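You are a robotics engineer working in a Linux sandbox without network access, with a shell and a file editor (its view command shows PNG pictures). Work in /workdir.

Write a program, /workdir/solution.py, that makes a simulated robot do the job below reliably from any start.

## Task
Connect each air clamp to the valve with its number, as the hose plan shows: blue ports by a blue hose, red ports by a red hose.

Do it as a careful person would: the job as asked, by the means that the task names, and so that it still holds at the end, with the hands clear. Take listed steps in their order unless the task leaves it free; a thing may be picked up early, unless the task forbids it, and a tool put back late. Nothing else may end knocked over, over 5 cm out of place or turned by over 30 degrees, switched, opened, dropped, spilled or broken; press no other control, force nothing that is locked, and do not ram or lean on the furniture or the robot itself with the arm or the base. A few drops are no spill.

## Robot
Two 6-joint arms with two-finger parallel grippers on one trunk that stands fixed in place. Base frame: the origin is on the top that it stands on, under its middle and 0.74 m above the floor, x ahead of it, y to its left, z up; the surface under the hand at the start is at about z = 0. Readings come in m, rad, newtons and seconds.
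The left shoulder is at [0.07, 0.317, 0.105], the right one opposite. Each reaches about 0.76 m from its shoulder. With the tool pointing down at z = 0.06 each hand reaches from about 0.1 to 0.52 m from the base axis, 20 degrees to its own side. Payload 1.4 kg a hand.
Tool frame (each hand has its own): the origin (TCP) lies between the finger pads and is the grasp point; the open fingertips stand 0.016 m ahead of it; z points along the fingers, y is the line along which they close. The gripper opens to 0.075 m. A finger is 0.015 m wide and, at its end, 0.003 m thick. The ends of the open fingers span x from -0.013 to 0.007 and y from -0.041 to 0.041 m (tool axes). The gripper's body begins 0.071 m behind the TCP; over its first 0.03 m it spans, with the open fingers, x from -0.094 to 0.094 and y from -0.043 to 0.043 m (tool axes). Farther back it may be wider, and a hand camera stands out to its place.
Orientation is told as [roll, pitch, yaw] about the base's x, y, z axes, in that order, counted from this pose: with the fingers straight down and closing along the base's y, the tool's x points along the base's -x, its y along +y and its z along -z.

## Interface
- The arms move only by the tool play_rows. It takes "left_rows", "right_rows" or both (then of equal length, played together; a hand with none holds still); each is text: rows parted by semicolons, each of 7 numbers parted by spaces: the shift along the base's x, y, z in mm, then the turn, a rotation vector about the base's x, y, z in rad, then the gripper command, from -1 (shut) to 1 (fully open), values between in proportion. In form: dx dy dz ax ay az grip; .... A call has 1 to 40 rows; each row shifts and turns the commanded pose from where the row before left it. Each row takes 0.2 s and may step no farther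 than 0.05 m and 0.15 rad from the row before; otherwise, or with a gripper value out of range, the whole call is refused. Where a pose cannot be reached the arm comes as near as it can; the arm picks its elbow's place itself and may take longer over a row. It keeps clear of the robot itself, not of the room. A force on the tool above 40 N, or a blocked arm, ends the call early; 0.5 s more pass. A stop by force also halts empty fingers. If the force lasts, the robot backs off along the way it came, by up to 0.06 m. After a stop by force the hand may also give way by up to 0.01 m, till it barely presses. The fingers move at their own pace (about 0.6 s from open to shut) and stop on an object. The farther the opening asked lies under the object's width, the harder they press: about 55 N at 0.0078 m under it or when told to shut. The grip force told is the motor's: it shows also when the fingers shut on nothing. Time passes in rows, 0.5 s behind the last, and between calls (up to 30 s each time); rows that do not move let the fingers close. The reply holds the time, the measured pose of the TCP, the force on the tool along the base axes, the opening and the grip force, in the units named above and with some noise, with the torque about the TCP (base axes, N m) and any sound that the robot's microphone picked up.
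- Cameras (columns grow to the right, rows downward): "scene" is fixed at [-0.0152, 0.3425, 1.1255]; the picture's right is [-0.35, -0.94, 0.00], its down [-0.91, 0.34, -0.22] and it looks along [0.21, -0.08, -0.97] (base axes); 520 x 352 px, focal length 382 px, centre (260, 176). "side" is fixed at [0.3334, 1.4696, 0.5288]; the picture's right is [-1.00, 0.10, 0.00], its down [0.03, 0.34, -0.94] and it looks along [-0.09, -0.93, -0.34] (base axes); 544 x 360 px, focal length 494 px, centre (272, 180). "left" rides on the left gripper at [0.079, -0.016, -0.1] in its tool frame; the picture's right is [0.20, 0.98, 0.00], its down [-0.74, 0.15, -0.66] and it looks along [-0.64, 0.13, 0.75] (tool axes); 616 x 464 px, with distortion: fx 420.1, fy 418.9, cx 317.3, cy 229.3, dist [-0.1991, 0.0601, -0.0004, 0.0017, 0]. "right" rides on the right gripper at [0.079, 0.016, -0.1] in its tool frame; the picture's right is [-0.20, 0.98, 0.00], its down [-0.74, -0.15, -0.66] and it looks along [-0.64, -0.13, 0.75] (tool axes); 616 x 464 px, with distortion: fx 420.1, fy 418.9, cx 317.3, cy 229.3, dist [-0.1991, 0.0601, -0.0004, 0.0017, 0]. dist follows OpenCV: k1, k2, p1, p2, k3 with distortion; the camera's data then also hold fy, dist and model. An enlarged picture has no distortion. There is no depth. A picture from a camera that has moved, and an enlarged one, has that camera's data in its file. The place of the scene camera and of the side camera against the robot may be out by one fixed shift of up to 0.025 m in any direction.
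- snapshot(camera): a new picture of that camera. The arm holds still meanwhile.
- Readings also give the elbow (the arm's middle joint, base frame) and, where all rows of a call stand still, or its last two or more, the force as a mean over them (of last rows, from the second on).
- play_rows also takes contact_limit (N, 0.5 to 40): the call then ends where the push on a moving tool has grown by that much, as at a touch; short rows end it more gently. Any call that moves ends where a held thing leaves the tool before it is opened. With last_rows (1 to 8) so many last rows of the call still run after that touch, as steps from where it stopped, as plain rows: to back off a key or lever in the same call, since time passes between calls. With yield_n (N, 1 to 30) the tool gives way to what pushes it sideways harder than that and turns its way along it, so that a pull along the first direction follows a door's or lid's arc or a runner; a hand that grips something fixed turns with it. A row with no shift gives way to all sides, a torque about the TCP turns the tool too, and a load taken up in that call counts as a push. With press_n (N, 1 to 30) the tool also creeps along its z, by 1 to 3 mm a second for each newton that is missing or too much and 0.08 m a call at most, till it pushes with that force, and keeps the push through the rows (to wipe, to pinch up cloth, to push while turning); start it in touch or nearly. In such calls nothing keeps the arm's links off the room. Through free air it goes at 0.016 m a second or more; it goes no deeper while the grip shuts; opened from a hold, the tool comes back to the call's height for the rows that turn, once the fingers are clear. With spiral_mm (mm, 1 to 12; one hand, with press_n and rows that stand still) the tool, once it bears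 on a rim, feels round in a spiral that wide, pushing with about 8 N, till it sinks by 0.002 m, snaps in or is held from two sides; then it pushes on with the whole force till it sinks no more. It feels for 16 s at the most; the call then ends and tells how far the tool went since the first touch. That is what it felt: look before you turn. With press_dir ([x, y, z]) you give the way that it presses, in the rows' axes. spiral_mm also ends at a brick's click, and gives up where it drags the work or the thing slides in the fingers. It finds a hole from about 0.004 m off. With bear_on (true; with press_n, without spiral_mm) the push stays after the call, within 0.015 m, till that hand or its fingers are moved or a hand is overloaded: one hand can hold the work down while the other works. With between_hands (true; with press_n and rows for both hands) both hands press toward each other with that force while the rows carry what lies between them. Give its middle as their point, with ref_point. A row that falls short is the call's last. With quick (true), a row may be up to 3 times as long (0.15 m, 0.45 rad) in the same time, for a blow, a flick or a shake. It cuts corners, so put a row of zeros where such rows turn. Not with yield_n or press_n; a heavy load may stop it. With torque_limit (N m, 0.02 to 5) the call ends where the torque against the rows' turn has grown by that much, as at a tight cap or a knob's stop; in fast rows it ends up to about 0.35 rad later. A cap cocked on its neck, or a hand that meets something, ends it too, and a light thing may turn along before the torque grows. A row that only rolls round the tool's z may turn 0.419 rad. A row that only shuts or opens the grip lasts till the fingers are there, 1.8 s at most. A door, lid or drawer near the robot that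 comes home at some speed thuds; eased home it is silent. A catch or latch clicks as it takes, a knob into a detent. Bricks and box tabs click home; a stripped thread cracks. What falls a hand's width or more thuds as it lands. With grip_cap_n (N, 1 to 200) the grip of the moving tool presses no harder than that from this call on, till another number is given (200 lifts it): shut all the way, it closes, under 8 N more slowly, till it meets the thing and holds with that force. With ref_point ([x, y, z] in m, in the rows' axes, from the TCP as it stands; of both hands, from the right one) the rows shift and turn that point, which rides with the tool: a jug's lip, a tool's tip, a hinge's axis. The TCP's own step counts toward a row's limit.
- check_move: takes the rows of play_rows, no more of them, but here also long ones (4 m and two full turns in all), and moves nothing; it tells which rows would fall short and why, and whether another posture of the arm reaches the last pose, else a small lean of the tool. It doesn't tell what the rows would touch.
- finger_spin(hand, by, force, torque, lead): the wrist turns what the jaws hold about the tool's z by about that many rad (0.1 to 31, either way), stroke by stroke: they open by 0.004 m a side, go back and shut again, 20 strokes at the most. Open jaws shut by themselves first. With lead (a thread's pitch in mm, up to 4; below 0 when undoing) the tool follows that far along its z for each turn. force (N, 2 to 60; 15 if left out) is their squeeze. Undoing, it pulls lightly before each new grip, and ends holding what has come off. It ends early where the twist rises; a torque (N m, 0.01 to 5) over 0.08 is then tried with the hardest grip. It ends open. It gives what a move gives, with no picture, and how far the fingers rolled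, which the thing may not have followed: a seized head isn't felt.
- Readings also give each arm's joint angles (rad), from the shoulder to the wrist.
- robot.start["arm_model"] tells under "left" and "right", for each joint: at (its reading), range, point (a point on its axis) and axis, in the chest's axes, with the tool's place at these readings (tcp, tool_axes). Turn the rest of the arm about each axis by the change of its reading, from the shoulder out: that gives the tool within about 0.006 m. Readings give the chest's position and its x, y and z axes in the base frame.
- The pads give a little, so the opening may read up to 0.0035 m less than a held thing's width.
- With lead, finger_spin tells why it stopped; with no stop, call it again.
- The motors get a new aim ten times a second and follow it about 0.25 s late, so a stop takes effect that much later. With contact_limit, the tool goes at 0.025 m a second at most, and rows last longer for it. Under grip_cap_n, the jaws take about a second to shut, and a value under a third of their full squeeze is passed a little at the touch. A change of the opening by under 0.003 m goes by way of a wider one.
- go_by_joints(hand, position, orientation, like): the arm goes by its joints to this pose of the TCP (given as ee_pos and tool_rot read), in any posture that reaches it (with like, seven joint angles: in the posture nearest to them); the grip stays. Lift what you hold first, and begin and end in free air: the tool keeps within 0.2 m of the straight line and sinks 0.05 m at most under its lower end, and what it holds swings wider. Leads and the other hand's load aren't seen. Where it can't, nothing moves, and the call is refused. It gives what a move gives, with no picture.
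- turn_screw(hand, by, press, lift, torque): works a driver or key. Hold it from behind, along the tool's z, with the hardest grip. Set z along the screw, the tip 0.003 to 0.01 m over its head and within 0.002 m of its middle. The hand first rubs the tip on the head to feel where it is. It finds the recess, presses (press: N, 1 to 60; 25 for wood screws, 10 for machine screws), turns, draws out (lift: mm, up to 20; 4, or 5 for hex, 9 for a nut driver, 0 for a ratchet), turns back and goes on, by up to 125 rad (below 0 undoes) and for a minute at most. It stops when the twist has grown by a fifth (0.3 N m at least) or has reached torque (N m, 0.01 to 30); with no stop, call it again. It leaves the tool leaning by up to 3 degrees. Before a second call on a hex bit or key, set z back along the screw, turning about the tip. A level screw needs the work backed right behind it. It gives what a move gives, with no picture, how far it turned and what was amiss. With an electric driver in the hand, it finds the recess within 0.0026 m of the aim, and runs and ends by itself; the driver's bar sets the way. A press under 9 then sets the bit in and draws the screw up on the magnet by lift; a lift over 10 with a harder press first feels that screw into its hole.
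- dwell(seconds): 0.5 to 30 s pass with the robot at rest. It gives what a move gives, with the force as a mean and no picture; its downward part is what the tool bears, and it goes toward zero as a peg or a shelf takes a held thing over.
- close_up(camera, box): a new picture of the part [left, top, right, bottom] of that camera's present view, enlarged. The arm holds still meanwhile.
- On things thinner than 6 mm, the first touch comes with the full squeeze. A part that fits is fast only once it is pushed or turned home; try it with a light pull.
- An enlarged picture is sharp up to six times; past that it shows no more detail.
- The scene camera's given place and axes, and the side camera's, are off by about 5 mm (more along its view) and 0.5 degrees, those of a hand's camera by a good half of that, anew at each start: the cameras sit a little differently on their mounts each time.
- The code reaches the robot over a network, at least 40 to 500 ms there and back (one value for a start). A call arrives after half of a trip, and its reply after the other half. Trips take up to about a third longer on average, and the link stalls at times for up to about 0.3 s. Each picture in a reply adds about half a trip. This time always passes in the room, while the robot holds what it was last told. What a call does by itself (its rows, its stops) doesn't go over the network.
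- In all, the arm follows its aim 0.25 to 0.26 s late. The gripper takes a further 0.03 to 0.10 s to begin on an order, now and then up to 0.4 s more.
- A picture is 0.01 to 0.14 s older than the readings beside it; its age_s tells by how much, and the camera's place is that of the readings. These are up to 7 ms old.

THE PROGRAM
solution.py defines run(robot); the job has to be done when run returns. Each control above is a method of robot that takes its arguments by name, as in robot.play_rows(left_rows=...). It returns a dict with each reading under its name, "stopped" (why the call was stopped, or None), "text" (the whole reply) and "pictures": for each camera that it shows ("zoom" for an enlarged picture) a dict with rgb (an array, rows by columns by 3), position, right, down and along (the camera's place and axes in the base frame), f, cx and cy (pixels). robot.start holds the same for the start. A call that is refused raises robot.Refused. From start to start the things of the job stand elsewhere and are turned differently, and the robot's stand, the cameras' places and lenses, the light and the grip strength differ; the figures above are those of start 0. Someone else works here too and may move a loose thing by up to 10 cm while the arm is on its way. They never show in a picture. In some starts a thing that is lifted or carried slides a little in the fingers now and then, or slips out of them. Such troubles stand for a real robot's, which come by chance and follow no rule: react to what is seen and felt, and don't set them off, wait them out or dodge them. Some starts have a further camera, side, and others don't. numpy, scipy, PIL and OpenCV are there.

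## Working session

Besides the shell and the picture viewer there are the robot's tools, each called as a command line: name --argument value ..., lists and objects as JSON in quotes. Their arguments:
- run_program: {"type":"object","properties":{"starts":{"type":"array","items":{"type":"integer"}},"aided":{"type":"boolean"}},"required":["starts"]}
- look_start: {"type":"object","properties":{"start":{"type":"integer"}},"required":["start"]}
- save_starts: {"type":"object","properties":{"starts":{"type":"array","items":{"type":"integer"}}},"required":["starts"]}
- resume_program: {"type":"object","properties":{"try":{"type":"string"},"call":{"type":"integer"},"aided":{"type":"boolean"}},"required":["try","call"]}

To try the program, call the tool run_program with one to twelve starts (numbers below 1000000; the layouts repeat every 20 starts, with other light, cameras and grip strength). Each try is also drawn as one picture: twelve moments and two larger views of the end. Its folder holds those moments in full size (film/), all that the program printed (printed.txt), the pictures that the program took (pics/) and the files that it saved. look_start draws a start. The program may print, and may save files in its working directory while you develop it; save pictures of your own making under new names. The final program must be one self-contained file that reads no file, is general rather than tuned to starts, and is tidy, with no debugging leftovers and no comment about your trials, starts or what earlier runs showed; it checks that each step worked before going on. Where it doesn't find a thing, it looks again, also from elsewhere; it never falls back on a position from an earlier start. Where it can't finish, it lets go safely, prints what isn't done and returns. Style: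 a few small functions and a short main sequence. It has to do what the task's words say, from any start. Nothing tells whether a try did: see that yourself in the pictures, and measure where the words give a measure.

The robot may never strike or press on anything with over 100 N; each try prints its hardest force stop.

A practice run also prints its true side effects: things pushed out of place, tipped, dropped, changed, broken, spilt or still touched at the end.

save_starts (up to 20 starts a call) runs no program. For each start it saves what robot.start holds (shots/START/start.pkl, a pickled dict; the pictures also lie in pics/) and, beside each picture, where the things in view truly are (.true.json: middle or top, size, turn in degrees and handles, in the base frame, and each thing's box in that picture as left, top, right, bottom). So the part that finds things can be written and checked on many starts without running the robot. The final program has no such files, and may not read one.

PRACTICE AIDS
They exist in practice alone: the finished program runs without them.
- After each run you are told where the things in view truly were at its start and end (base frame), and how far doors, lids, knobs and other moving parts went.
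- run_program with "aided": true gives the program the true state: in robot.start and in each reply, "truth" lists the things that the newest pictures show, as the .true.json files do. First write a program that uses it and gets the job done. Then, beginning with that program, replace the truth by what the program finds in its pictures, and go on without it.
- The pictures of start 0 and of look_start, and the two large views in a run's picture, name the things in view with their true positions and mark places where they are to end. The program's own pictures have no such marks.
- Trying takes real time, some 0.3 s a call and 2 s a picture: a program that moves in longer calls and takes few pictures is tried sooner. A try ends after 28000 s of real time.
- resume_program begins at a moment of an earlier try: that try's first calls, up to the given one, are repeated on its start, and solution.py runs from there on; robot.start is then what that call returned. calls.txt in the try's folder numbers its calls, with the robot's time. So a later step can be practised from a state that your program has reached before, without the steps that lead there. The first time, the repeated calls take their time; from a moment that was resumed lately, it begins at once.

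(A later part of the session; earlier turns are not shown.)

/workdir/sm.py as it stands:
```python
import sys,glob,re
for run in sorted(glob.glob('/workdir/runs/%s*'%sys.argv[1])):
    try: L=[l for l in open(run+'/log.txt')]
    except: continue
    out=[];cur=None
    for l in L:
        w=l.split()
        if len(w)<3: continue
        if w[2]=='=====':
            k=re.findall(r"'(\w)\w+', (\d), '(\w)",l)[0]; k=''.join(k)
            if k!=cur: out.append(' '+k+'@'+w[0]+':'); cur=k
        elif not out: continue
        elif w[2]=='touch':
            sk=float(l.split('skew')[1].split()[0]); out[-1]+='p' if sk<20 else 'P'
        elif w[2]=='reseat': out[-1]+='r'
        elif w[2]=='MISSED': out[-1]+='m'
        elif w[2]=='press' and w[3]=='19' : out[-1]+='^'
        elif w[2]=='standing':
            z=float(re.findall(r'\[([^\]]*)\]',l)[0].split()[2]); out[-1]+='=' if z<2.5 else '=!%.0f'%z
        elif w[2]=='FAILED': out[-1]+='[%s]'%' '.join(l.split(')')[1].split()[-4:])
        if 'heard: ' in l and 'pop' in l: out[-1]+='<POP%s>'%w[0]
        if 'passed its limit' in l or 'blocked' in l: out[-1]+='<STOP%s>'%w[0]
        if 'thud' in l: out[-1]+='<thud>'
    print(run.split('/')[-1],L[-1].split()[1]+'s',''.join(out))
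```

```bash
cd /workdir && cat src/b_calib.py src/c_plugs.py
```

```text
def tint(rgb, colour):
    """How blue, red or brassy the pixels are."""
    r, g, b = np.moveaxis(rgb, -1, 0)
    if colour == "blue":
        return (b - np.maximum(r, 0.9 * g)) / (b + 12)
    if colour == "red":
        return (r - np.maximum(g, b)) / (r + 12) - 0.1
    return np.minimum((g - b) / (g + 12), 1.3 * (g / (r + 1) - 0.45))


def find_rings(view, middle, half, colour, step=0.0005):
    """The coloured rings round the ports in a square of the picture, the clearest first."""
    rgb, places = view.patch(middle, half + 0.016, step)
    slope = np.gradient(cv2.GaussianBlur(tint(rgb, colour), (0, 0), 0.0005 / step), step * 1000)
    size = np.hypot(*slope)
    offset = np.mgrid[-0.016:0.016 + step / 2:step, -0.016:0.016 + step / 2:step]
    radius = np.hypot(*offset) + 1e-9
    rims = np.exp(-((radius - 0.0057) / 0.0008) ** 2) - np.exp(-((radius - 0.0115) / 0.0008) ** 2)
    score = sum(cv2.filter2D(s * size / (size ** 2 + 0.04 ** 2), -1, rims * o / radius / np.abs(rims).sum())
                for s, o in zip(slope, offset))
    peaks = np.argwhere(((score == ndimage.maximum_filter(score, 21)) & (score > 0.3))[1:-1, 1:-1]) + 1
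    found = []
    for j, i in sorted(peaks, key=lambda peak: -score[tuple(peak)]):
        a, b, c = np.array([score[j, i - 1:i + 2], score[j - 1:j + 2, i], np.full(3, 0)]).T
        found.append((places[j, i] + step / 2 * (a - c) / np.minimum(a - 2 * b + c, -1e-9), score[j, i]))
    return found


def clear_rings(view, middle):
    return [(colour, place) for colour in ("blue", "red")
            for place, score in find_rings(view, middle, 0.22, colour) if score > 0.5]


def match_rings(rings, shift=np.zeros(3), angle=0.0):
    """The ports that the rings belong to, if the fixture lies shifted and turned like this."""
    T = turn(UP, angle)
    return [(port, place) for (_, _, colour), port in PORTS.items() for seen, place in rings
            if seen == colour and np.linalg.norm(T @ port + shift - place) < 0.022]


def fit_errors(arm):
    """Fits the arm's errors to all the rings and fingertips that it has seen."""
    def misfit(errors):
        parts = [errors[:6] / 0.03, errors[6:9] / 0.006, errors[9:12] / 0.004, errors[14:15] / 0.005]
        parts += [(arm.view(arm.camera, q, errors).project(ports) - pixels).ravel() for q, ports, pixels in arm.rings]
        if arm.tips is not None:
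            parts.append(3 * (View(arm.camera, *arm.lens(errors)).project(FINGERTIPS) - arm.tips).ravel())
        return np.concatenate(parts)
    arm.errors = least_squares(misfit, arm.errors, loss="soft_l1", x_scale=0.01).x
    dev.log("errors", np.degrees(arm.errors[:9]), arm.errors[9:] * 1000, "rms", np.std(misfit(arm.errors)[13:]), [len(r[1]) for r in arm.rings])  #D


def learn(arm, view, matches):
    if len(matches) >= 3:
        ports, places = map(np.array, zip(*matches))
        arm.rings.append((arm.q, ports, view.project(places)))


def find_fixture(arm):
    """Looks round in front of the arm till it sees the pattern of the sixteen rings."""
    shoulder = arm.chain.point[0] * [1, 1, 0]
    for reach, bearing in ((0.3, -10), (0.3, -35), (0.3, 15), (0.42, -10), (0.35, -60), (0.35, 40)):
        middle = shoulder + turn(UP, bearing * DEG) @ [reach, 0, TOP]
        view = arm.look_at(middle, 0.38, np.pi + bearing * DEG, -20 * DEG)
        rings, guesses = clear_rings(view, middle), []
        for blue, red in ((a, b) for first, a in rings for second, b in rings if (first, second) == ("blue", "red")):
            for kind, n, colour in PORTS:
                if colour == "blue" and abs(np.linalg.norm(red - blue) - 0.033) < 0.006:
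                    angle = wrap(azimuth(red - blue) - azimuth(PORTS[kind, n, "red"] - PORTS[kind, n, "blue"]))
                    shift = blue - turn(UP, angle) @ PORTS[kind, n, "blue"]
                    guesses.append((match_rings(rings, shift, angle), [*shift, angle]))
        matches, place = max(guesses, key=lambda guess: len(guess[0]), default=([], None))
        if len(matches) >= 9:
            arm.errors[12:] = place
            learn(arm, view, matches)
            return view
    raise Failed("the fixture was not found")


def find_fingertips(arm, pictures):
    """The pixels of the open fingertips: they are what stays dark in all the pictures."""
    view, tips = View(dict(arm.camera, rgb=np.max(pictures, 0)), *arm.mount), []
    for tip in FINGERTIPS:
        rgb, places = view.patch(tip, 0.012, 0.0001, Y, unit(np.cross(Y, view.eye - tip)))
        grey = rgb.max(2)
        parts = ndimage.label(grey < np.percentile(grey, [5, 80]).mean())[0]
        finger = parts == np.bincount(parts[-1], parts[-1] > 0).argmax()
        top = np.argmax(finger.sum(1) >= 12)
        tips.append(view.project(places[top][finger[top + 10]].mean(0)))
    return np.array(tips)


def calibrate(arm):
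    """Finds the fixture, the arm's errors and the camera's colour cast."""
    view = find_fixture(arm)
    pictures = [arm.camera["rgb"], view.rgb]
    for x, y, heading, lean in ((-0.03, 0.12, 270, 15), (-0.02, 0.1, 225, -20), (0.1, 0, 180, -20),
                                (-0.02, -0.1, 135, -20), (-0.03, -0.12, 90, 15)):
        fit_errors(arm)
        view = arm.look_at(np.array([x, y, TOP]), 0.25, heading * DEG, lean * DEG)
        learn(arm, view, match_rings(clear_rings(view, TOP * UP)))
        pictures.append(view.rgb)
    arm.tips = find_fingertips(arm, pictures)
    fit_errors(arm)
    brightest = np.max(pictures, 0).max(2)
    grey = np.mean(pictures, 0)[brightest < np.percentile(brightest, 20)].mean(0)
    arm.gain = (grey[1] / grey * [1.06, 1, 0.92]).astype(np.float32)
    dev.log("gain", arm.gain, grey)  #D


def spot_plugs(view, middle, half, colour):
    """Rough places of the plugs in a square of the picture: a coloured sleeve with a brass nut beside it."""
    rgb, places = view.patch(middle, half, 0.0005)
    rgb, plugs = cv2.GaussianBlur(rgb, (0, 0), 1), []

    def thick(mask, size):
        return cv2.morphologyEx(mask.astype(np.uint8), cv2.MORPH_OPEN, cv2.getStructuringElement(cv2.MORPH_ELLIPSE, (size, size)))
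    brass = places[thick(tint(rgb, "brass") > 0.36, 5) > 0]
    parts, count = ndimage.label(thick(tint(rgb, colour) > 0.22, 17))
    for label in range(1, count + 1):
        sleeve = places[parts == label]
        centre = sleeve.mean(0)
        nut = brass[np.linalg.norm(brass - centre, axis=1) < 0.019]
        if 450 < len(sleeve) < 3000 and len(nut) > 100 and np.linalg.norm(nut.mean(0) - centre) > 0.007:
            plugs.append(Plug(colour, centre, unit(nut.mean(0) - centre)))
    return plugs


def edges(*groups):
    """Joins groups of edge points, each given as points, tangents, outward ways, material and visibility."""
    arrays = [np.broadcast_arrays(points, unit(tangents), unit(outward), material, shown)
              for points, tangents, outward, material, shown in groups]
    return [np.concatenate([group[i][group[4][..., 0]] for group in arrays]) for i in range(4)]


def ring_outline(eye):
    rim = turn(UP, np.arange(0, 360, 9) * DEG) @ X
    return edges((0.0115 * rim, np.cross(UP, rim), rim, PAINT, True), (0.0057 * rim, np.cross(UP, rim), -rim, PAINT, True))


def plug_outline(eye, flanks=True):
    """A plug's edges as seen from eye, in its own axes (z to the tip)."""
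    front, nut_end, steps = unit(eye * [1, 1, 0]), SLEEVE + NUT, np.linspace(-1, 1, 8)[:, None]
    sides, rim = np.cross(UP, [front, -front])[:, None], turn(UP, np.linspace(-1, 1, 13)) @ front
    faces = turn(UP, np.arange(6) * 60 * DEG)[:, None] @ X
    across, seen, ahead = np.cross(UP, faces), dot(faces, eye)[..., None] > 0.866 * NUT_R, eye[2] > nut_end
    hexagon, corners = NUT_R * (0.866 * faces + 0.4 * steps[::2] * across), NUT_R * (0.866 * faces - 0.5 * across)
    aside = np.abs(hexagon @ sides[0].T)
    return edges(
        (SLEEVE_R * (sides + 0.05 * front) + 0.008 * steps * UP, UP, sides, PAINT, flanks),
        (SLEEVE_R * rim + SLEEVE * UP, np.cross(UP, rim), UP, PAINT, not ahead),
        (0.0062 * rim * np.sign(eye[2] + SLEEVE) - SLEEVE * UP, np.cross(UP, rim), -UP, PAINT, True),
        (hexagon + SLEEVE * UP, across, UP, PAINT, seen & ahead & (aside < 0.9 * SLEEVE_R)),
        (hexagon + nut_end * UP, across, UP, BRASS, (seen != ahead) & (seen | (aside > 0.004))),
        (corners + (SLEEVE + NUT / 2 + 0.0025 * steps) * UP, UP, corners, BRASS, seen != np.roll(seen, 1, 0)))


def held_outline(eye):
    return plug_outline(eye, flanks=False)


def find_edges(view, colour, points, tangents, outward, brassy, reach):
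    """For each point of an outline, the nearest end of its colour in the picture: pixels, normals and whether there is one."""
    pixels = view.project(points)
    normals = unit(view.project(points + 1e-4 * tangents) - pixels)[:, ::-1] * [1, -1]
    normals *= np.sign(dot(normals, view.project(points + 1e-4 * outward) - pixels))[:, None]
    steps = np.arange(-reach - 4, reach + 4.1, 0.5)
    rgb = view.colours(pixels[:, None] + steps[:, None] * normals[:, None])
    inside = np.where(brassy[:, :1], (tint(rgb, "brass") - 0.28) / 0.1, (tint(rgb, colour) - 0.08) / 0.12).clip(0, 1)
    ending, contrast = inside[:, :-16] - inside[:, 16:], np.linalg.norm(rgb[:, 6:-10] - rgb[:, 10:-6], axis=-1)
    steps, merit = steps[8:-8], np.clip(2 * ending - 0.6, 0, 1) * np.sqrt(contrast + 1)
    rows, best = np.arange(len(points)), (merit / (1 + (steps / reach) ** 2)).argmax(1).clip(1, len(steps) - 2)
    a, b, c = (contrast[rows, best + k] for k in (-1, 0, 1))
    offsets = steps[best] + 0.25 * ((a - c) / np.minimum(a - 2 * b + c, -1e-6)).clip(-1, 1)
    return pixels + offsets[:, None] * normals, normals, merit[rows, best] > 0


def align(view, colour, outline, centre, axes, prior):
    """Slides an outline onto the picture's edges. Gives the share of it that the picture bears out, its centre and its axes."""
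    per_mm = view.focal[0] / np.linalg.norm(centre - view.eye) / 1000
    nudges = 0.01 * np.eye(7, 6, -1)
    for reach in (6, 4, 2.5, 1.5, 1, 0.6, 0.5):
        points, tangents, outward, material = outline((view.eye - centre) @ axes)
        seen, normals, found = find_edges(view, colour, centre + points @ axes.T, tangents @ axes.T, outward @ axes.T,
                                          material, max(2, round(reach * per_mm)))
        for _ in range(4):
            c, A = centre + nudges[:, :3] / 1000, turn(nudges[:, 3:], DEG) @ axes
            gaps = dot(view.project(c[:, None] + points @ A.transpose(0, 2, 1)) - seen, normals) / max(0.15 * reach * per_mm, 0.5)
            strain = prior(c, A[:, :, 2])
            misfit = np.c_[gaps * np.sqrt(found / (1 + gaps[0] ** 2)), strain, nudges / 10]
            change = np.linalg.lstsq((misfit[1:] - misfit[0]).T / 0.01, -misfit[0], rcond=None)[0]
            centre, axes = centre + change[:3] / 1000, turn(change[3:], DEG) @ axes
    dev.S["edges"] = seen[found]  #D
    return ((found / (1 + (gaps[0] / 1.5) ** 2)).sum() - 0.5 * (strain[0] ** 2).sum()) / len(points), centre, axes


def fit_plug(view, guesses, outline, prior):
    """The exact pose of a plug, starting from rough ones, and the share of its outline that the picture bears out."""
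    fits = []
    for colour, centre, axis in guesses:
        across = unit(np.cross(axis, view.eye - centre))
        fits += [align(view, colour, outline, centre, np.c_[across, np.cross(axis, across), axis] @ turn(UP, roll * DEG), prior)
                 for roll in (0, 15, 30, 45)]
    support, centre, axes = max(fits, key=lambda fit: fit[0])
    dev.drawfit(view, centre, axes, outline, support)  #D
    return Plug(colour, centre, axes[:, 2]), support


def fit_ring(view, key):
    """The exact place of a port, and the share of its ring that is in sight."""
    port = PORTS[key]
    rings = find_rings(view, port, 0.01, key[2]) or [(port, 0)]
    support, centre, axes = align(view, key[2], ring_outline, rings[0][0], np.eye(3),
                                  lambda c, a: np.c_[(c - port) / [0.005, 0.005, 0.002], a[:, :2] / 0.005])
    dev.drawfit(view, centre, axes, ring_outline, support, "ring")  #D
    return centre, support
```

```bash
cd /workdir && python3 sm.py 034; cat lg.sh; ls runs/034_start103 runs/034_start103/film | head -50
```

```text
034_start100 1595.2s  c1r@12:prrrr[well between the fingers]p= v1r@97:pm= c1b@147:p<STOP183>m= v1b@207:<STOP218>[the hand met something][not where it was][not where it was][not where it was]pr= c2r@330:pr[close on the plug]p= v2r@388:P[down beside the plug]Pr[seen between the fingers]Prr[seen between the fingers]Pr= c2b@502:p= v2b@536:[plug was not found][plug was not found][plug was not found]prr[close on the plug]p= c4r@668:pr[close on the plug]p= v4r@724:pr= c4b@766:pr<STOP803>mrrr[well between the fingers]pr= v4b@904:P[down beside the plug]Prrrr[well between the fingers]Pr[close on the plug]Pr[close on the plug]Prrrr[close on the plug]
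034_start101 477.5s  c1r@12:pr= v1r@46:Pr[seen between the fingers]pr= c1b@134:P[seen between the fingers]p= v1b@196:[is out of reach][is out of reach][is out of reach][is out of reach][is out of reach]
034_start102 632.8s  c1r@12:p= v1r@39:p= c1b@76:pr= v1b@117:prr[seen between the fingers]p= c2r@188:p[close on the plug]pr[close on the plug]p= v2r@254:Prrrr[well between the fingers]P[down beside the plug]Prrrr[close on the plug]Prrr[close on the plug]P[down beside the plug]
034_start103 1446.6s  c1r@12:p= v1r@46:p= c1b@82:pmm= v1b@164:p[close on the plug]<STOP187>[stopped on its way]<STOP201>[stopped on its way]p[down beside the plug]prm= c2r@289:prr[close on the plug]p= v2r@355:P[down beside the plug]prr= c2b@426:pm= v2b@468:P= c4r@503:pr[close on the plug]p= v4r@559:p= c4b@594:pr= v4b@644:Prrrr[well between the fingers]Prrrr[well between the fingers]Prrrr[well between the fingers]P= c3r@840:pr= v3r@887:p= c3b@922:prrrr[well between the fingers]p= v3b@1004:pm=
034_start104 367.9s  c1r@12:p= v1r@42:p= c1b@80:pm= v1b@136:[not where it was][not where it was][not where it was][not where it was][not where it was]
034_start105 688.7s  c1r@12:pr= v1r@54:p= c1b@92:p= v1b@126:pr= c2r@176:prr= v2r@227:Prrr[seen between the fingers]prrrr[well between the fingers]prrrr[well between the fingers]prrrr[well between the fingers]prrrr[well between the fingers]
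034_start106 552.5s  c1r@12:pm= v1r@52:p= c1b@85:prrmrr[well between the fingers]prrrr[well between the fingers]prrr[seen between the fingers][plug was not found][plug was not found]
034_start107 2016.4s  c1r@12:p= v1r@40:p= c1b@75:prrmrr[seen between the fingers]prrrr[well between the fingers]prrrr[well between the fingers]prm= v1b@309:pr= c2r@352:prr= v2r@398:p= c2b@432:p= v2b@459:p= c4r@491:pr= v4r@527:pr= c4b@571:pr= v4b@608:Prrr[seen between the fingers]Prrrr[well between the fingers]Prrrr[well between the fingers]Prrrr[well between the fingers]Prrr= c3r@865:pr[close on the plug]p= v3r@917:Prrrr[well between the fingers]Pr[out of the fingers]p[close on the plug]p[close on the plug]p[close on the plug]
034_start108 1186.1s  c1r@12:p= v1r@45:p<thud>[out of the fingers]p= c1b@100:p= v1b@131:pr[seen between the fingers]p= c2r@193:pr= v2r@231:p= c2b@266:p= v2b@291:p= c4r@327:pr= v4r@364:prrrr[well between the fingers]p= c4b@455:prm<STOP513>= v4b@520:Prr[close on the plug]Prrrr[well between the fingers]Prrrr[close on the plug]Pr[close on the plug]Pr[close on the plug]
034_start109 1034.2s  c1r@12:p= v1r@50:p= c1b@84:p= v1b@115:[is out of reach]pr= c2r@180:p= v2r@208:p= c2b@244:p= v2b@272:Prrrr[well between the fingers]prrr= c4r@384:prr[seen between the fingers]p= v4r@463:pr= c4b@504:pr[close on the plug]pr= v4b@568:[not where it was][not where it was][not where it was][not where it was][not where it was]
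034_start110 290.3s  c1r@12:p= v1r@43:p= c1b@75:p= v1b@105:[is out of reach][is out of reach][is out of reach][is out of reach][is out of reach]
034_start111 631.4s  c1r@12:p= v1r@39:p= c1b@73:p= v1b@105:prr[seen between the fingers]prrrr[well between the fingers]prrrr[well between the fingers]p= c2r@294:prrr[seen between the fingers]p= v2r@366:P[close on the plug]p[close on the plug]P[close on the plug]p[close on the plug]P[close on the plug]
#!/bin/bash
# lg.sh run : non-move log lines
grep -v '^ *[0-9]* *[0-9.]*    \. ' /workdir/runs/$1/log.txt | grep -v ' errors ' | cut -c1-${2:-200}
runs/034_start103:
calls.txt
ck
dbg
film
film.png
log.txt
moves.txt
pics
printed.txt
solution.py

runs/034_start103/film:
00_0s.png
01_56s.png
02_95s.png
03_153s.png
04_251s.png
05_350s.png
06_537s.png
07_707s.png
08_876s.png
09_1077s.png
10_1266s.png
11_1448s.png
```

View /workdir/start0/pics/000_scene.png

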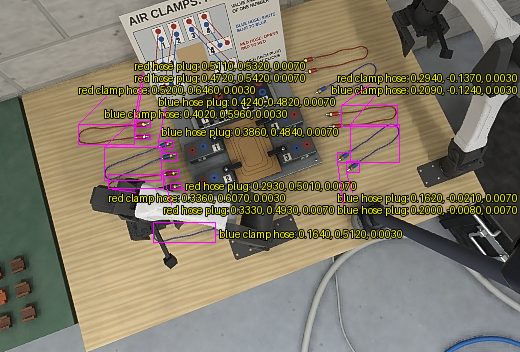

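View /workdir/runs/034_start103/film.png

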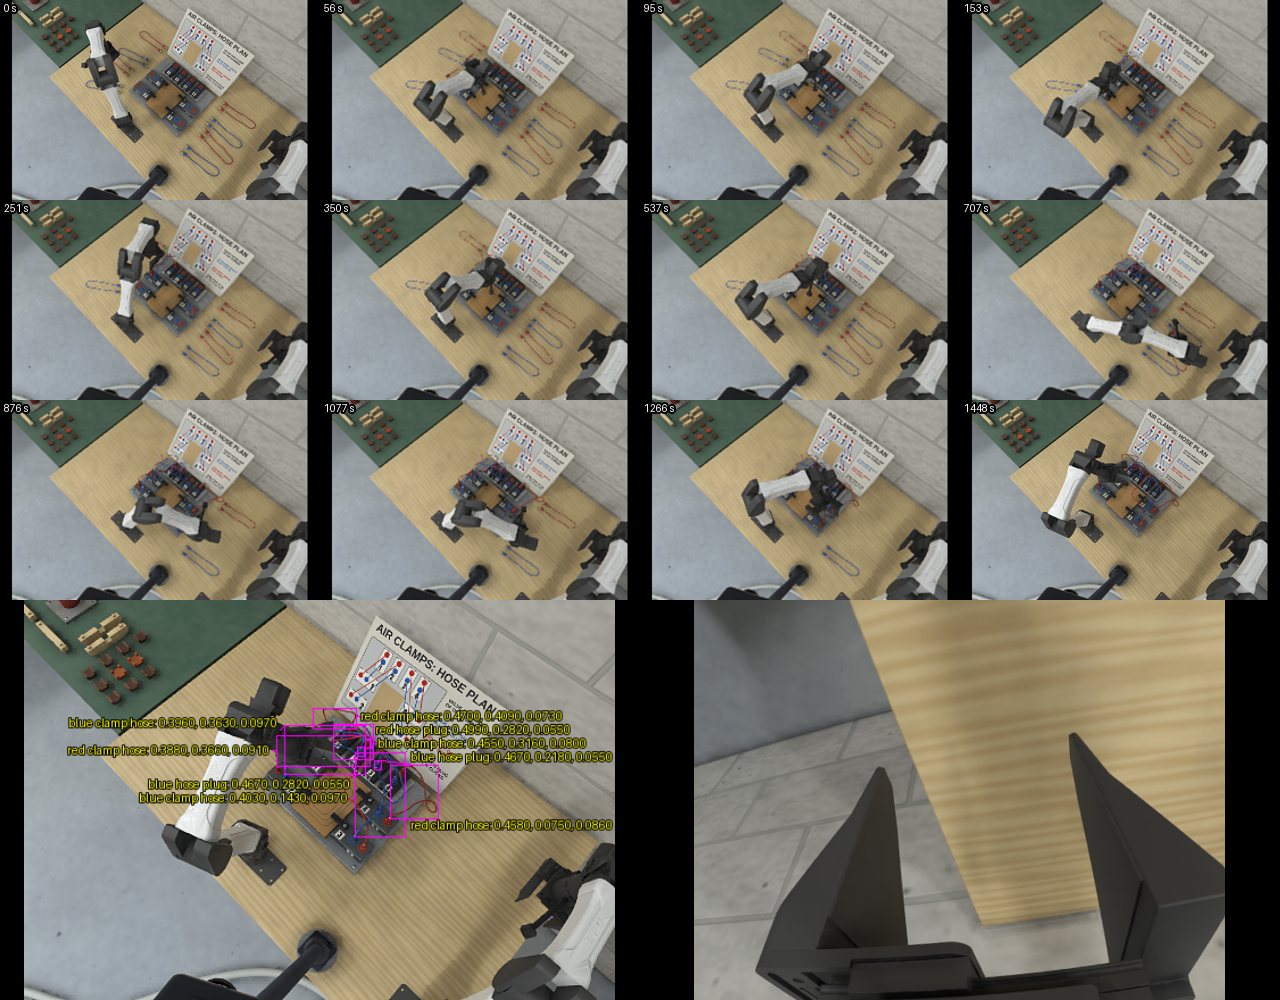

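```bash
cd /workdir && cat runs/034_start103/printed.txt; python3 rs.py 034 | cut -c1-260 | head -120
```

```text
stopped at ('valve', 3, 'blue') 16
b v2b:55 c2b:55 | r v1r:55 c1r:55 | b v1b:55 c1b:55 | r c2r:55 v2r:55 | b v3b:55 c3b:55 | r
100 c1r 21 (-23,249)-101 10/28/0: φ63 a0 d-1 w14 φ66 a0 d-1 w14 RING |sd(-21,248)-80 z-4,-1 |sd(-22,252)-80 z-2,-1 |sd(-22,253)-80 z-3,-1 |sd(-22,253)-80 z-3,-1 F(between w14) |sd(-23,254)-80 z-3
100 v1b 294 (8,200)179 3/7/-10: φ75 a3 d2 w12 |sd(-91,260)180 z1,-1 φ58 a-0 d-0 w14 φ59 a0 d-1 w14 RING
100 c2r 340 (155,287)-103 0/-22/0: φ115 a4 d4 w14 |sd(99,260)-60 z10,12 F(on w0)
100 v2r 411 (-19,229)10 25/33/0: φ66 a2 d0 w14 |sd(-49,243)-20 z-4,0 φ54 a5 d-1 w14? F(between w14) |sd(-69,243)-20 z-1
100 v2r 436 (-52,235)21 30/33/0: φ65 a3 d-1 w13? |sd(-91,242)-10 z-5,-0 φ63 a6 d-2 w14 |sd(-115,243)-10 z-4,0 φ34 a7 d3 w12? F(between w12)
100 v2r 468 (-45,227)14 25/33/0: φ67 a3 d-0 w14 |sd(-70,244)-20 z-5,-0 φ62 a5 d-2 w14 φ62 a5 d-3 w14 RING
100 v2b 615 (-227,155)-149 5/26/-20: φ60 a0 d-4 w13 |sd(-193,226)-140 z-2,3 φ54 a4 d1 w12? |sd(-190,228)-140 z5,3 F(on w0)
100 c4r 676 (-19,-288)74 0/2/0: φ91 a3 d5 w14 |sd(-24,-303)40 z0,4 F(on w3)
100 v4r 732 (-59,-233)164 0/7/0: φ85 a-0 d3 w14 |sd(-116,-279)-170 z-0,1 φ60 a-2 d-1 w14 φ60 a-2 d-1 w14 RING
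100 c4b 776 (69,-282)100 5/-12/0: φ105 a3 d4 w14 |sd(19,-242)50 z12,1 φ65 a2 d-0 w14? φ66 a2 d-0 w14? RING |sd(-3,-219)40 z-3,-0 |sd(-9,-228)40 z-2,-0 |sd(-9,-227)40 z-3,-0 F(between w14) |sd(-8,-224)40 z8
100 c4b 874 (3,-211)49 0/33/0: φ66 a-3 d-0 w14 |sd(-4,-223)40 z-2,2 φ55 a3 d-1 w14 φ59 a3 d-2 w14 RING
100 v4b 933 (33,-242)-23 35/33/0: φ68 a5 d1 w12? |sd(8,-243)20 z-3,1 φ67 a5 d-1 w14 |sd(-12,-244)20 z-3,1 φ58 a7 d-1 w14 |sd(-16,-245)20 z-3,0 φ60 a9 d-1 w14 |sd(-18,-246)20 z-3,0 φ67 a10 d-1 w12? F(between w12) |sd(-16,-246)20 z-3
100 v4b 984 (5,-246)-27 35/33/0: φ75 a5 d-0 w12 |sd(-11,-244)20 z-3,2 F(on w0)
100 v4b 1008 (20,-243)-23 35/33/0: φ75 a3 d1 w12? |sd(-9,-243)20 z-4,0 F(on w2)
100 v4b 1032 (12,-244)-24 35/32/0: φ66 a3 d0 w12? |sd(-10,-244)20 z-4,1 φ68 a6 d-0 w12? |sd(-13,-244)20 z-3,1 φ52 a7 d1 w12? |sd(-15,-246)20 z-2,1 φ70 a9 d-2 w12 |sd(-15,-245)20 z-4,2 F(on w2)
101 c1r 19 (-15,266)-123 0/7/0: φ84 a-0 d3 w14 |sd(-0,244)-80 z-4,-1 φ57 a2 d0 w14 φ59 a2 d-0 w14 RING
101 v1r 64 (-171,206)-171 20/32/0: φ61 a-1 d-0 w14 φ67 a-1 d-0 w14 RING |sd(58,246)-70 z-2,3 F(between w13) |sd(37,249)-70 z1
101 v1r 97 (29,264)-93 0/7/0: φ85 a-1 d5 w14 |sd(19,263)-70 z-2,2 φ63 a-0 d-1 w14 φ63 a-0 d-2 w14 RING
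101 c1b 153 (198,234)41 45/-21/20: φ-167 a0 d-5 w12? F(between w12) |sd(-1,342)110 z-1
102 c1b 89 (72,274)-92 15/28/0: φ61 a-6 d-1 w14 |sd(79,282)-60 z-3,2 φ55 a2 d-1 w14 φ56 a2 d-2 w14 RING
102 v1b 126 (-11,218)177 5/12/0: φ81 a1 d2 w14 |sd(-55,260)180 z-4,1 φ49 a-10 d-1 w14? |sd(-81,260)180 z-1,1 φ57 a0 d-0 w14? F(between w14) |sd(-70,260)180 z-2
102 c2r 213 (178,296)-80 9/26/-20: φ65 a3 d-3 w12? |sd(94,290)-60 z-1,3 F(on w0)
102 v2r 264 (48,229)11 35/33/0: φ68 a2 d-1 w14 |sd(32,245)-30 z-4,2 φ56 a4 d-0 w12 |sd(9,246)-30 z-0,-0 φ66 a5 d-0 w14 |sd(10,247)-30 z-3,1 φ57 a6 d-2 w14 |sd(7,247)-30 z-3,-0 φ68 a8 d-1 w14 F(between w14) |sd(7,248)-30 z-4
102 v2r 332 (9,216)9 25/33/0: φ66 a5 d-1 w12 |sd(-32,223)-20 z-3,0 φ63 a8 d-2 w14 |sd(-36,225)-20 z-3,1 φ60 a9 d-2 w14? |sd(-37,225)-20 z-3,1 φ59 a11 d-1 w12 |sd(-39,226)-20 z-1,0 F(on w2)
102 v2r 376 (-8,219)15 30/32/0: φ67 a4 d-0 w12 |sd(-32,223)-20 z-4,1 φ70 a4 d-1 w14 |sd(-30,224)-20 z-4,2 φ56 a7 d-1 w14? |sd(-35,224)-20 z-2,2 F(on w0)
103 v1b 233 (-12,224)176 0/17/0: φ75 a-0 d2 w14 |sd(-54,279)170 z-1,2 φ62 a-0 d-0 w14 φ62 a-0 d-0 w14 RING
103 c2r 299 (216,261)-88 15/26/-20: φ52 a4 d-3 w12? |sd(114,271)-60 z1,3 φ94 a8 d-6 w14? |sd(116,269)-60 z7,5 F(on w2)
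103 v2r 380 (-8,230)2 15/32/0: φ65 a2 d0 w12? |sd(-30,243)-20 z-3,1 φ67 a4 d0 w14 |sd(-31,244)-20 z-3,0 φ64 a4 d0 w14? φ66 a4 d0 w14 RING
103 c4r 513 (-19,-285)84 0/2/0: φ88 a1 d4 w14 |sd(-23,-323)40 z1,5 F(on w2)
103 c4b 602 (60,-271)91 0/-7/0: φ100 a2 d5 w14 |sd(-1,-242)60 z0,4 φ53 a-1 d-1 w14 φ56 a-0 d-2 w14 RING
103 v4b 656 (18,-215)-18 35/33/0: φ72 a2 d-0 w14 |sd(-8,-223)20 z-3,1 φ66 a4 d-1 w14 |sd(-11,-223)20 z-4,1 φ67 a5 d-2 w14 |sd(-12,-224)20 z-4,1 φ63 a7 d-1 w14 |sd(-14,-225)20 z-2,1 φ62 a8 d-1 w14 F(between w14) |sd(-16,-225)20 z-2
103 v4b 708 (4,-222)-16 25/28/0: φ66 a5 d-0 w13 |sd(-12,-224)20 z-4,1 φ64 a7 d-1 w14 |sd(-14,-225)20 z-2,1 φ57 a8 d-1 w14 |sd(-16,-226)20 z-2,1 φ65 a8 d-2 w12 |sd(-16,-226)20 z-1,1 φ61 a10 d-1 w12? F(between w12) |sd(-18,-226)20 z-1
103 v4b 760 (4,-222)-14 25/27/0: φ67 a4 d0 w14 |sd(-11,-223)20 z-3,1 φ65 a5 d-0 w14 |sd(-13,-225)20 z-3,1 φ61 a7 d-1 w14 |sd(-15,-225)20 z-2,1 φ64 a8 d-1 w14 |sd(-16,-225)20 z-2,1 φ65 a9 d-2 w14 F(between w14) |sd(-16,-225)20 z-3
103 c3r 852 (179,-256)99 10/-27/0: φ119 a2 d5 w14? |sd(102,-239)50 z1,3 φ53 a3 d-0 w14? φ60 a4 d-2 w14 RING
103 c3b 932 (-150,-271)96 0/12/0: φ79 a1 d3 w14 |sd(-124,-285)50 z0,5 φ56 a6 d-2 w14? |sd(-109,-272)50 z1,4 φ56 a7 d-1 w14 |sd(-110,-272)50 z1,3 φ58 a8 d-1 w14 |sd(-111,-274)50 z0,4 φ58 a9 d-1 w14 F(between w14) |sd(-111,-273)50 z-0
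105 c1r 23 (-23,294)-98 0/12/0: φ79 a-1 d2 w14 |sd(-2,304)-60 z-2,2 φ58 a4 d-1 w14 φ59 a4 d-2 w14 RING
105 v1b 139 (-8,206)-163 1/12/-10: φ75 a1 d2 w12 |sd(-94,223)-160 z1,2 φ59 a1 d-1 w14 φ60 a1 d-2 w14 RING
105 c2r 184 (202,258)-108 0/-12/-10: φ106 a2 d2 w12 |sd(139,240)-60 z2,4 φ59 a-4 d-3 w14 φ59 a-4 d-3 w14 RING |sd(-158,225)-110 z-1,2
105 v2r 237 (-7,223)12 30/33/0: φ55 a4 d-1 w14? φ55 a4 d-3 w14 RING |sd(-107,243)-170 z1,6 |sd(-112,241)-170 z-3,2 |sd(-137,242)-170 z-0,2 F(between w12) |sd(-131,242)-170 z-1
105 v2r 286 (-99,237)-97 0/28/0: φ66 a-1 d2 w12 |sd(-100,247)-90 z-1,1 φ62 a-2 d0 w12 |sd(-100,247)-90 z-2,2 φ64 a-3 d1 w12 |sd(-100,246)-90 z-1,2 φ63 a-4 d1 w12 |sd(-100,245)-90 z-1,2 φ62 a-3 d1 w12 F(between w12) |sd(-100,246)-90 z-2
105 v2r 335 (-97,242)-73 0/33/0: φ61 a2 d1 w12 |sd(-104,250)-70 z-1,1 φ56 a-0 d0 w12 |sd(-103,248)-70 z-1,1 φ61 a-0 d0 w12 |sd(-103,248)-70 z-2,1 φ60 a-2 d0 w12 |sd(-102,246)-70 z-2,1 φ63 a-3 d1 w12 F(between w12) |sd(-102,246)-70 z-2
105 v2r 387 (-101,242)-68 0/33/0: φ60 a1 d1 w12 |sd(-103,249)-70 z-1,1 φ57 a-1 d0 w12 |sd(-103,248)-70 z-2,1 φ62 a-1 d0 w12 |sd(-103,247)-70 z-2,1 φ59 a-3 d-1 w12 |sd(-102,246)-70 z-1,2 φ61 a-3 d0 w12? F(between w12) |sd(-102,245)-70 z-2
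105 v2r 439 (-102,241)-76 0/33/0: φ63 a2 d1 w12 |sd(-102,250)-80 z-2,2 φ60 a-1 d1 w12 |sd(-101,248)-80 z-1,1 φ62 a-2 d0 w12 |sd(-101,247)-80 z-2,1 φ62 a-3 d1 w12 |sd(-102,246)-80 z-2,1 φ50 a-5 d0 w12? F(between w12) |sd(-101,244)-80 z-1
106 c1b 112 (60,269)-86 10/27/0: φ77 a-1 d1 w14 |sd(59,264)-70 z-3,2 φ70 a2 d-1 w14 |sd(36,269)-70 z-1,3 φ55 a2 d-1 w13 φ63 a3 d-3 w13 RING |sd(-110,223)-160 z9,15 |sd(-106,226)-160 z16,6 F(between w14) |sd(-111,223)-160 z-5
106 c1b 192 (-113,291)-54 0/32/0: φ62 a3 d-1 w12 |sd(-88,308)-50 z1,1 φ65 a2 d-1 w14 φ68 a3 d-1 w14 RING |sd(-22,250)-80 z-5,2 |sd(-22,252)-80 z-4,1 |sd(-23,254)-80 z-3,1 F(between w12) |sd(-22,252)-80 z-3
106 c1b 251 (-123,310)113 0/12/0: φ81 a1 d3 w14 |sd(-117,335)120 z-1,1 φ58 a-4 d1 w13 φ59 a-3 d1 w12 RING |sd(38,245)-70 z1,2 |sd(39,242)-70 z2,2 F(between w14) |sd(37,249)-70 z-1 F(was w75) F(was w75)
107 c1b 85 (71,276)-91 0/7/0: φ86 a1 d3 w14 |sd(78,284)-60 z-2,2 φ60 a5 d-2 w14? φ60 a5 d-3 w14 RING |sd(-150,231)-130 z-2,2 |sd(-108,225)-150 z-3,1 |sd(-115,222)-150 z-3,1 F(between w12) |sd(-132,225)-150 z-2
107 c1b 158 (-2,243)156 0/22/0: φ78 a-1 d1 w12 |sd(-17,298)150 z-1,4 φ73 a-1 d0 w14 |sd(-15,297)150 z-2,3 φ68 a-1 d-1 w14 |sd(-14,297)150 z-2,3 φ70 a-1 d-1 w14 |sd(-14,296)150 z-3,3 φ69 a0 d-1 w14 F(between w14) |sd(-14,296)150 z-2
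107 c1b 210 (-21,300)157 0/27/0: φ71 a-1 d-0 w14 |sd(-15,297)150 z-2,3 φ67 a-1 d-1 w14 |sd(-14,296)150 z-2,3 φ69 a-1 d-0 w14 |sd(-14,296)150 z-3,3 φ69 a0 d-1 w14 |sd(-14,296)150 z-2,2 φ65 a-2 d-0 w14 F(between w14) |sd(-15,297)150 z-2
107 c1b 260 (-22,302)151 0/28/0: φ68 a-2 d-0 w14 |sd(-15,297)150 z-2,2 φ63 a-1 d-1 w14 φ64 a-1 d-1 w14 RING
107 v1b 320 (-1,202)-169 5/7/-20: φ65 a2 d-1 w12 |sd(-91,223)-160 z-3,2 φ60 a-1 d-1 w14 φ63 a-1 d-1 w14? RING
107 c2r 361 (162,307)-75 15/27/-10: φ57 a3 d-2 w12 |sd(131,327)-40 z-0,3 φ93 a6 d-5 w14? |sd(115,346)-40 z6,1 φ58 a4 d-1 w14 φ59 a5 d-1 w14 RING
107 c4r 500 (-45,-240)97 0/7/0: φ86 a0 d3 w14 |sd(-22,-243)60 z-2,3 φ59 a3 d-1 w14 φ60 a3 d-2 w14 RING
107 v4r 537 (-87,-222)168 0/17/0: φ76 a0 d2 w14 |sd(-154,-241)170 z-2,1 φ59 a2 d-1 w14 φ59 a2 d-1 w14 RING
107 c4b 580 (73,-298)94 0/-17/0: φ110 a2 d4 w14 |sd(20,-261)50 z1,4 φ59 a1 d-1 w14 φ60 a1 d-2 w14 RING
107 v4b 619 (44,-241)-23 40/32/0: φ53 a4 d1 w12 |sd(8,-245)20 z4,2 φ62 a7 d-2 w14 |sd(-16,-245)20 z-2,1 φ66 a8 d-1 w14 |sd(-35,-245)20 z-3,3 φ11 a2 d2 w14? F(between w14) |sd(-49,-243)20 z0
107 v4b 663 (-24,-246)-30 40/33/0: φ64 a1 d-0 w12 |sd(-49,-262)10 z-2,2 φ66 a3 d-1 w14 |sd(-71,-261)10 z-3,2 φ67 a5 d-2 w14 |sd(-93,-262)10 z-4,2 φ66 a8 d-1 w14 |sd(-116,-262)10 z-2,3 φ95 a8 d-7 w13? F(between w13) |sd(-129,-261)10 z4
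107 v4b 714 (-114,-262)-74 39/2/10: φ96 a6 d3 w13 |sd(-115,-315)-140 z1,3 φ76 a5 d-1 w12 |sd(-111,-313)-140 z-1,3 φ70 a9 d-2 w12 |sd(-108,-310)-140 z-1,2 φ73 a8 d-2 w12 |sd(-109,-310)-140 z-2,3 φ72 a8 d-1 w12 F(between w12) |sd(-109,-310)-140 z-2
107 v4b 765 (-109,-321)-97 25/27/0: φ72 a4 d1 w13 |sd(-93,-332)-130 z-2,2 φ66 a4 d-1 w12 |sd(-93,-330)-130 z-2,2 φ63 a5 d-1 w12 |sd(-91,-330)-130 z-2,1 φ65 a3 d-1 w14 |sd(-92,-331)-130 z-2,2 φ63 a2 d-1 w14 F(between w14) |sd(-93,-332)-130 z-2
107 v4b 816 (-82,-339)-84 30/33/0: φ68 a3 d-0 w12 |sd(-74,-331)-120 z-2,2 φ72 a1 d1 w12 |sd(-56,-333)-120 z-2,2 φ69 a3 d-1 w14 |sd(-55,-331)-120 z-2,1 φ62 a1 d-1 w14 φ62 a2 d-1 w14 RING
107 c3r 875 (188,-285)90 0/-32/10: φ124 a5 d2 w14 |sd(61,-260)50 z1,5 F(on w0)
107 v3r 926 (-11,-210)1 20/33/0: φ66 a1 d-1 w14 |sd(-29,-223)20 z-4,1 φ66 a3 d-1 w14 |sd(-51,-224)20 z-3,2 φ65 a5 d-1 w14 |sd(-72,-224)20 z-3,2 φ64 a7 d-2 w14 |sd(-74,-224)20 z-2,2 φ64 a8 d-2 w14? F(between w14) |sd(-76,-224)20 z-2
107 v3r 978 (-31,-212)-5 25/33/0: φ72 a3 d-1 w14 |sd(-49,-223)20 z-2,3 F(of w0)
108 v1b 142 (-5,204)-168 1/7/-20: φ81 a3 d0 w12 |sd(-73,260)180 z1,2 φ57 a0 d-0 w13? F(between w13) |sd(-71,278)170 z0
108 c2r 202 (219,273)-96 0/-7/-20: φ99 a2 d1 w12 |sd(138,243)-60 z2,2 φ60 a2 d-1 w14 φ60 a2 d-2 w14 RING
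108 c4r 335 (-12,-244)88 0/7/0: φ84 a-1 d4 w14 |sd(-2,-243)60 z1,3 φ58 a-1 d0 w14 φ59 a-1 d-0 w14 RING
108 v4r 371 (-64,-212)155 0/17/0: φ74 a0 d1 w14 |sd(-154,-222)160 z-1,4 φ58 a-5 d-2 w14 |sd(-177,-222)160 z-1,2 φ52 a-12 d-1 w14 |sd(-183,-219)160 z1,3 φ58 a-10 d-2 w14 |sd(-181,-220)160 z-0,3 φ56 a-6 d-1 w14 F(between w14) |sd(-198,-221)160 z1
108 c4b 464 (75,-276)84 0/-12/0: φ105 a3 d5 w14 |sd(-1,-242)50 z1,3 φ60 a0 d-1 w14 φ60 a0 d-1 w14 RING
108 v4b 531 (38,-228)-22 40/32/0: φ77 a3 d1 w13 |sd(12,-243)20 z-2,3 φ65 a9 d-2 w12 |sd(-16,-245)20 z-0,3 F(on w2)
108 v4b 564 (24,-235)-29 45/33/0: φ51 a5 d1 w12 |sd(7,-244)20 z5,2 φ58 a8 d-2 w12 |sd(-16,-246)20 z1,2 φ63 a8 d-0 w12 |sd(-14,-249)30 z-0,2 φ64 a9 d-1 w14 |sd(-15,-248)30 z-1,2 φ64 a7 d-1 w14 F(between w14) |sd(-14,-248)30 z-1
108 v4b 621 (8,-248)-28 40/32/0: φ53 a6 d0 w12 |sd(-14,-266)20 z6,3 φ64 a8 d-1 w14 |sd(-15,-265)20 z-1,2 φ60 a9 d-1 w14 |sd(-16,-266)20 z-0,2 φ64 a10 d-1 w12 |sd(-17,-266)20 z-0,4 F(on w2)
108 v4b 669 (17,-265)-29 40/33/0: φ75 a2 d0 w12 |sd(-8,-263)20 z-0,4 F(on w0)
108 v4b 693 (30,-251)-30 45/32/0: φ76 a6 d-0 w12 |sd(9,-264)20 z-2,3 F(on w2)
109 v1b 146 (-4,251)148 5/22/0: φ69 a2 d0 w14 |sd(-32,295)150 z-1,2 φ60 a-1 d-0 w14 φ60 a-1 d-1 w14 RING
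109 v2b 285 (-200,150)-159 20/26/-20: φ61 a3 d-4 w12 |sd(-191,228)-140 z-1,2 φ67 a3 d0 w12 |sd(-191,247)-140 z-1,3 φ65 a5 d-0 w13 |sd(-190,248)-140 z-1,2 φ62 a6 d-0 w14 |sd(-188,249)-140 z-0,2 φ62 a6 d-1 w14 F(between w14) |sd(-189,250)-140 z-1
109 v2b 336 (-182,210)173 0/-17/0: φ111 a3 d5 w14 |sd(-179,260)180 z-0,2 φ60 a-4 d0 w12 |sd(-155,260)180 z-1,2 φ58 a-4 d-0 w12 |sd(-155,260)180 z-1,3 φ58 a-4 d-0 w14 φ59 a-4 d-0 w14? RING
109 c4r 400 (-7,-252)104 0/2/0: φ90 a-0 d5 w14 |sd(-2,-282)40 z2,5 φ68 a6 d-0 w14 |sd(-10,-288)40 z-0,5 φ42 a7 d2 w14? F(between w14) |sd(-7,-286)40 z3
109 v4r 471 (-46,-224)151 0/7/0: φ85 a1 d4 w14 |sd(-175,-222)160 z-0,4 φ59 a1 d-1 w14 φ60 a1 d-1 w14 RING
109 c4b 512 (77,-270)112 0/-12/0: φ104 a1 d5 w14 |sd(20,-240)50 z12,16 F(on w0)
109 c4b 536 (35,-242)46 0/33/0: φ68 a-1 d-0 w14 |sd(56,-246)50 z5,4 φ59 a-0 d-1 w14 φ57 a-0 d-1 w14 RING F(where w40) F(where w40) F(where w40) F(where w39) F(where w40)
111 v1b 112 (-15,226)176 0/17/0: φ74 a0 d1 w14 |sd(-73,279)170 z-1,2 φ59 a2 d-0 w14 φ87 a4 d-1 w12 RING |sd(77,247)-70 z1,4 F(between w14) |sd(57,249)-70 z2
111 v1b 157 (67,235)-45 0/33/0: φ50 a-0 d0 w12 |sd(55,247)-50 z-1,1 φ57 a-2 d1 w12 |sd(56,246)-50 z-1,2 φ60 a-3 d-0 w12 |sd(56,245)-50 z-2,1 φ59 a-3 d1 w12 |sd(56,245)-50 z-1,1 φ59 a-2 d1 w12 F(between w12) |sd(56,245)-50 z-1
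111 v1b 210 (61,248)-33 0/32/0: φ56 a1 d0 w12 |sd(53,266)-40 z-1,1 φ56 a-0 d0 w13 φ57 a-0 d-0 w12 RING |sd(57,248)-70 z-1,3 |sd(57,247)-70 z-1,2 |sd(57,249)-70 z-1,2 F(between w12) |sd(56,248)-70 z-0
111 c2r 302 (200,276)-80 10/26/-20: φ56 a3 d-4 w12 |sd(114,250)-60 z-1,2 φ60 a6 d-0 w14 |sd(112,253)-60 z-0,2 φ59 a8 d-0 w14 |sd(112,255)-60 z0,2 φ4 a5 d7 w14? F(between w14) |sd(115,248)-60 z0
```

```bash
cd /workdir && grep -H ' gap ' runs/034*/log.txt | cut -c1-200; grep -n 'grip_cap' -B8 -A12 src_old1/*.py | head -90
```

```text
runs/034_start100/log.txt: 186  262.7 gap ('clamp', 1, 'blue') [0.07 0.37 5.08] 0.52 [  8.6 125.7  52.4] tilt 17
runs/034_start100/log.txt: 806 1180.9 gap ('clamp', 4, 'blue') [-0.49 -0.2  -2.14] 0.06 [105.2  28.3  48.4] tilt 2
runs/034_start103/log.txt: 118  159.8 gap ('clamp', 1, 'blue') [ 0.71 -1.45  6.29] 0.48 [ 25.  130.2  52.4] tilt 20
runs/034_start103/log.txt: 143  182.9 gap ('clamp', 1, 'blue') [ 0.62 -1.18  5.36] 0.53 [ 24.  129.2  51.4] tilt 17
runs/034_start103/log.txt: 265  353.3 gap ('valve', 1, 'blue') [4.03 1.7  1.93] 0.55 [122.   98.2  49.4] tilt 9
runs/034_start103/log.txt: 640  843.0 gap ('clamp', 4, 'blue') [ 0.23 -1.88  0.34] 0.71 [120.   33.2  47.4] tilt 2
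runs/034_start104/log.txt: 117  162.5 gap ('clamp', 1, 'blue') [ 0.48 -0.86  4.59] 0.55 [  7.9 129.6  50.9] tilt 16
runs/034_start107/log.txt: 292  571.4 gap ('clamp', 1, 'blue') [ 0.6  -1.73  5.72] 0.47 [ 14.  128.6  54.8] tilt 18
runs/034_start108/log.txt: 498  828.6 gap ('clamp', 4, 'blue') [ 0.19 -1.4   6.11] 0.47 [112.1  26.   51. ] tilt 2
runs/034_start108/log.txt: 516  849.9 gap ('clamp', 4, 'blue') [ 2.76 -2.93 -0.43] 0.70 [112.1  26.   51. ] tilt 2
runs/034_start109/log.txt:  46   71.6 gap ('clamp', 1, 'red') [2.12 2.88 0.12] 0.70 [ 11.6 159.6  48.8] tilt 7
src_old1/d_steps.py-107-        plug = measure_lying(arm, plug)
src_old1/d_steps.py-108-        pose = grasp_pose(arm, plug)
src_old1/d_steps.py-109-    if not pose:
src_old1/d_steps.py-110-        raise Failed("the plug is out of reach")
src_old1/d_steps.py-111-    (p, R), arm.opening = pose, 0.021
src_old1/d_steps.py-112-    arm.settle(p + 0.015 * UP, R)
src_old1/d_steps.py-113-    arm.move(p - 0.008 * UP, R, contact_limit=6)
src_old1/d_steps.py-114-    dev.log("touch", (arm.pose()[0] - p) * 1000, arm.pose()[0][2] * 1000)  #D
src_old1/d_steps.py:115:    arm.grip(0, grip_cap_n=25)
src_old1/d_steps.py-116-    if not 0.011 < arm.width < 0.0165:
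src_old1/d_steps.py-117-        raise Failed("the fingers did not close on the plug")
src_old1/d_steps.py-118-    arm.held = Plug(plug.colour, PAD, plug.axis @ R)
src_old1/d_steps.py-119-    arm.shift(0.04 * UP, step=0.02)
src_old1/d_steps.py-120-    measure_held(arm, [swivel(arm.held)])
src_old1/d_steps.py-121-
src_old1/d_steps.py-122-
src_old1/d_steps.py-123-def lay_down(arm, side):
src_old1/d_steps.py-124-    """Lays the held plug on a free spot beside the fixture, pointing a way from which it can be picked up well."""
src_old1/d_steps.py-125-    held, here = arm.held, arm.pose()[0]
src_old1/d_steps.py-126-    spots = np.array([(x, side * y, NUT_R) for x in np.arange(-0.12, 0.07, 0.02) for y in (0.24, 0.27)])
src_old1/d_steps.py-127-    others = [plug.centre for plug in arm.loose]
--
src_old1/d_steps.py-142-    """Sets the plug's tip against a wall of the fixture and swivels it between the loosened fingers to the angle aim."""
src_old1/d_steps.py-143-    (kind, n, _), held, out = key, arm.held, side_of(key) * Y
src_old1/d_steps.py-144-    wall = 0.1 * X + VALVE_WALL * out if kind == "valve" and n in (1, 4) else PORTS["clamp", n, "red"] * X + CLAMP_WALL * out
src_old1/d_steps.py-145-    angles, first = np.linspace(swivel(held), aim, 7), np.clip(swivel(held) - 50 * DEG, 20 * DEG, 32 * DEG)
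src_old1/d_steps.py-146-    R = attitude(azimuth(-out), np.linspace(-first, -8 * DEG, 7))
src_old1/d_steps.py-147-    p = wall + 0.003 * out + 0.033 * UP - (R @ (held.centre - 0.002 * held.axis + (TIP + 0.001) * turn(Y, angles) @ UP)[..., None])[..., 0]
src_old1/d_steps.py-148-    arm.travel(p[0] + 0.012 * out, R[0], level=0.11)
src_old1/d_steps.py-149-    arm.move(p[0], R[0], step=0.006)
src_old1/d_steps.py:150:    arm.grip(0, grip_cap_n=4)
src_old1/d_steps.py-151-    arm.follow(arm.joints(p, R)[0], step=0.004)
src_old1/d_steps.py-152-    arm.settle(p[-1], R[-1])
src_old1/d_steps.py-153-    dev.log("pivot", (arm.pose()[0] - p[-1]) * 1000)  #D
src_old1/d_steps.py:154:    arm.grip(0, grip_cap_n=200)
src_old1/d_steps.py-155-    arm.move(p[-1] + 0.03 * out + 0.04 * UP, R[-1], step=0.02)
src_old1/d_steps.py-156-    measure_held(arm, np.arange(0, swivel(held) + 0.2, 0.35))
src_old1/d_steps.py-157-
src_old1/d_steps.py-158-
src_old1/d_steps.py-159-def port_pose(arm, key, tried):
src_old1/d_steps.py-160-    """The pose that stands the held plug on its port, turned so that the camera has a free view of it."""
src_old1/d_steps.py-161-    port, headings, held = PORTS[key], np.arange(0, 360, 5) * DEG, arm.held
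src_old1/d_steps.py-162-    R, toward = attitude(headings, -swivel(held)), turn(UP, headings) @ X
src_old1/d_steps.py-163-    p = port - R @ (held.centre + TIP * held.axis)
src_old1/d_steps.py-164-    cost = np.abs(wrap(headings - np.pi)) + sum(2 * np.exp(-(wrap(headings - heading) / 0.4) ** 2) for heading in tried)
src_old1/d_steps.py-165-    for other in arm.filled:
src_old1/d_steps.py-166-        ahead, aside = toward @ (PORTS[other] - port), np.abs(np.cross(UP, toward) @ (PORTS[other] - port))
```

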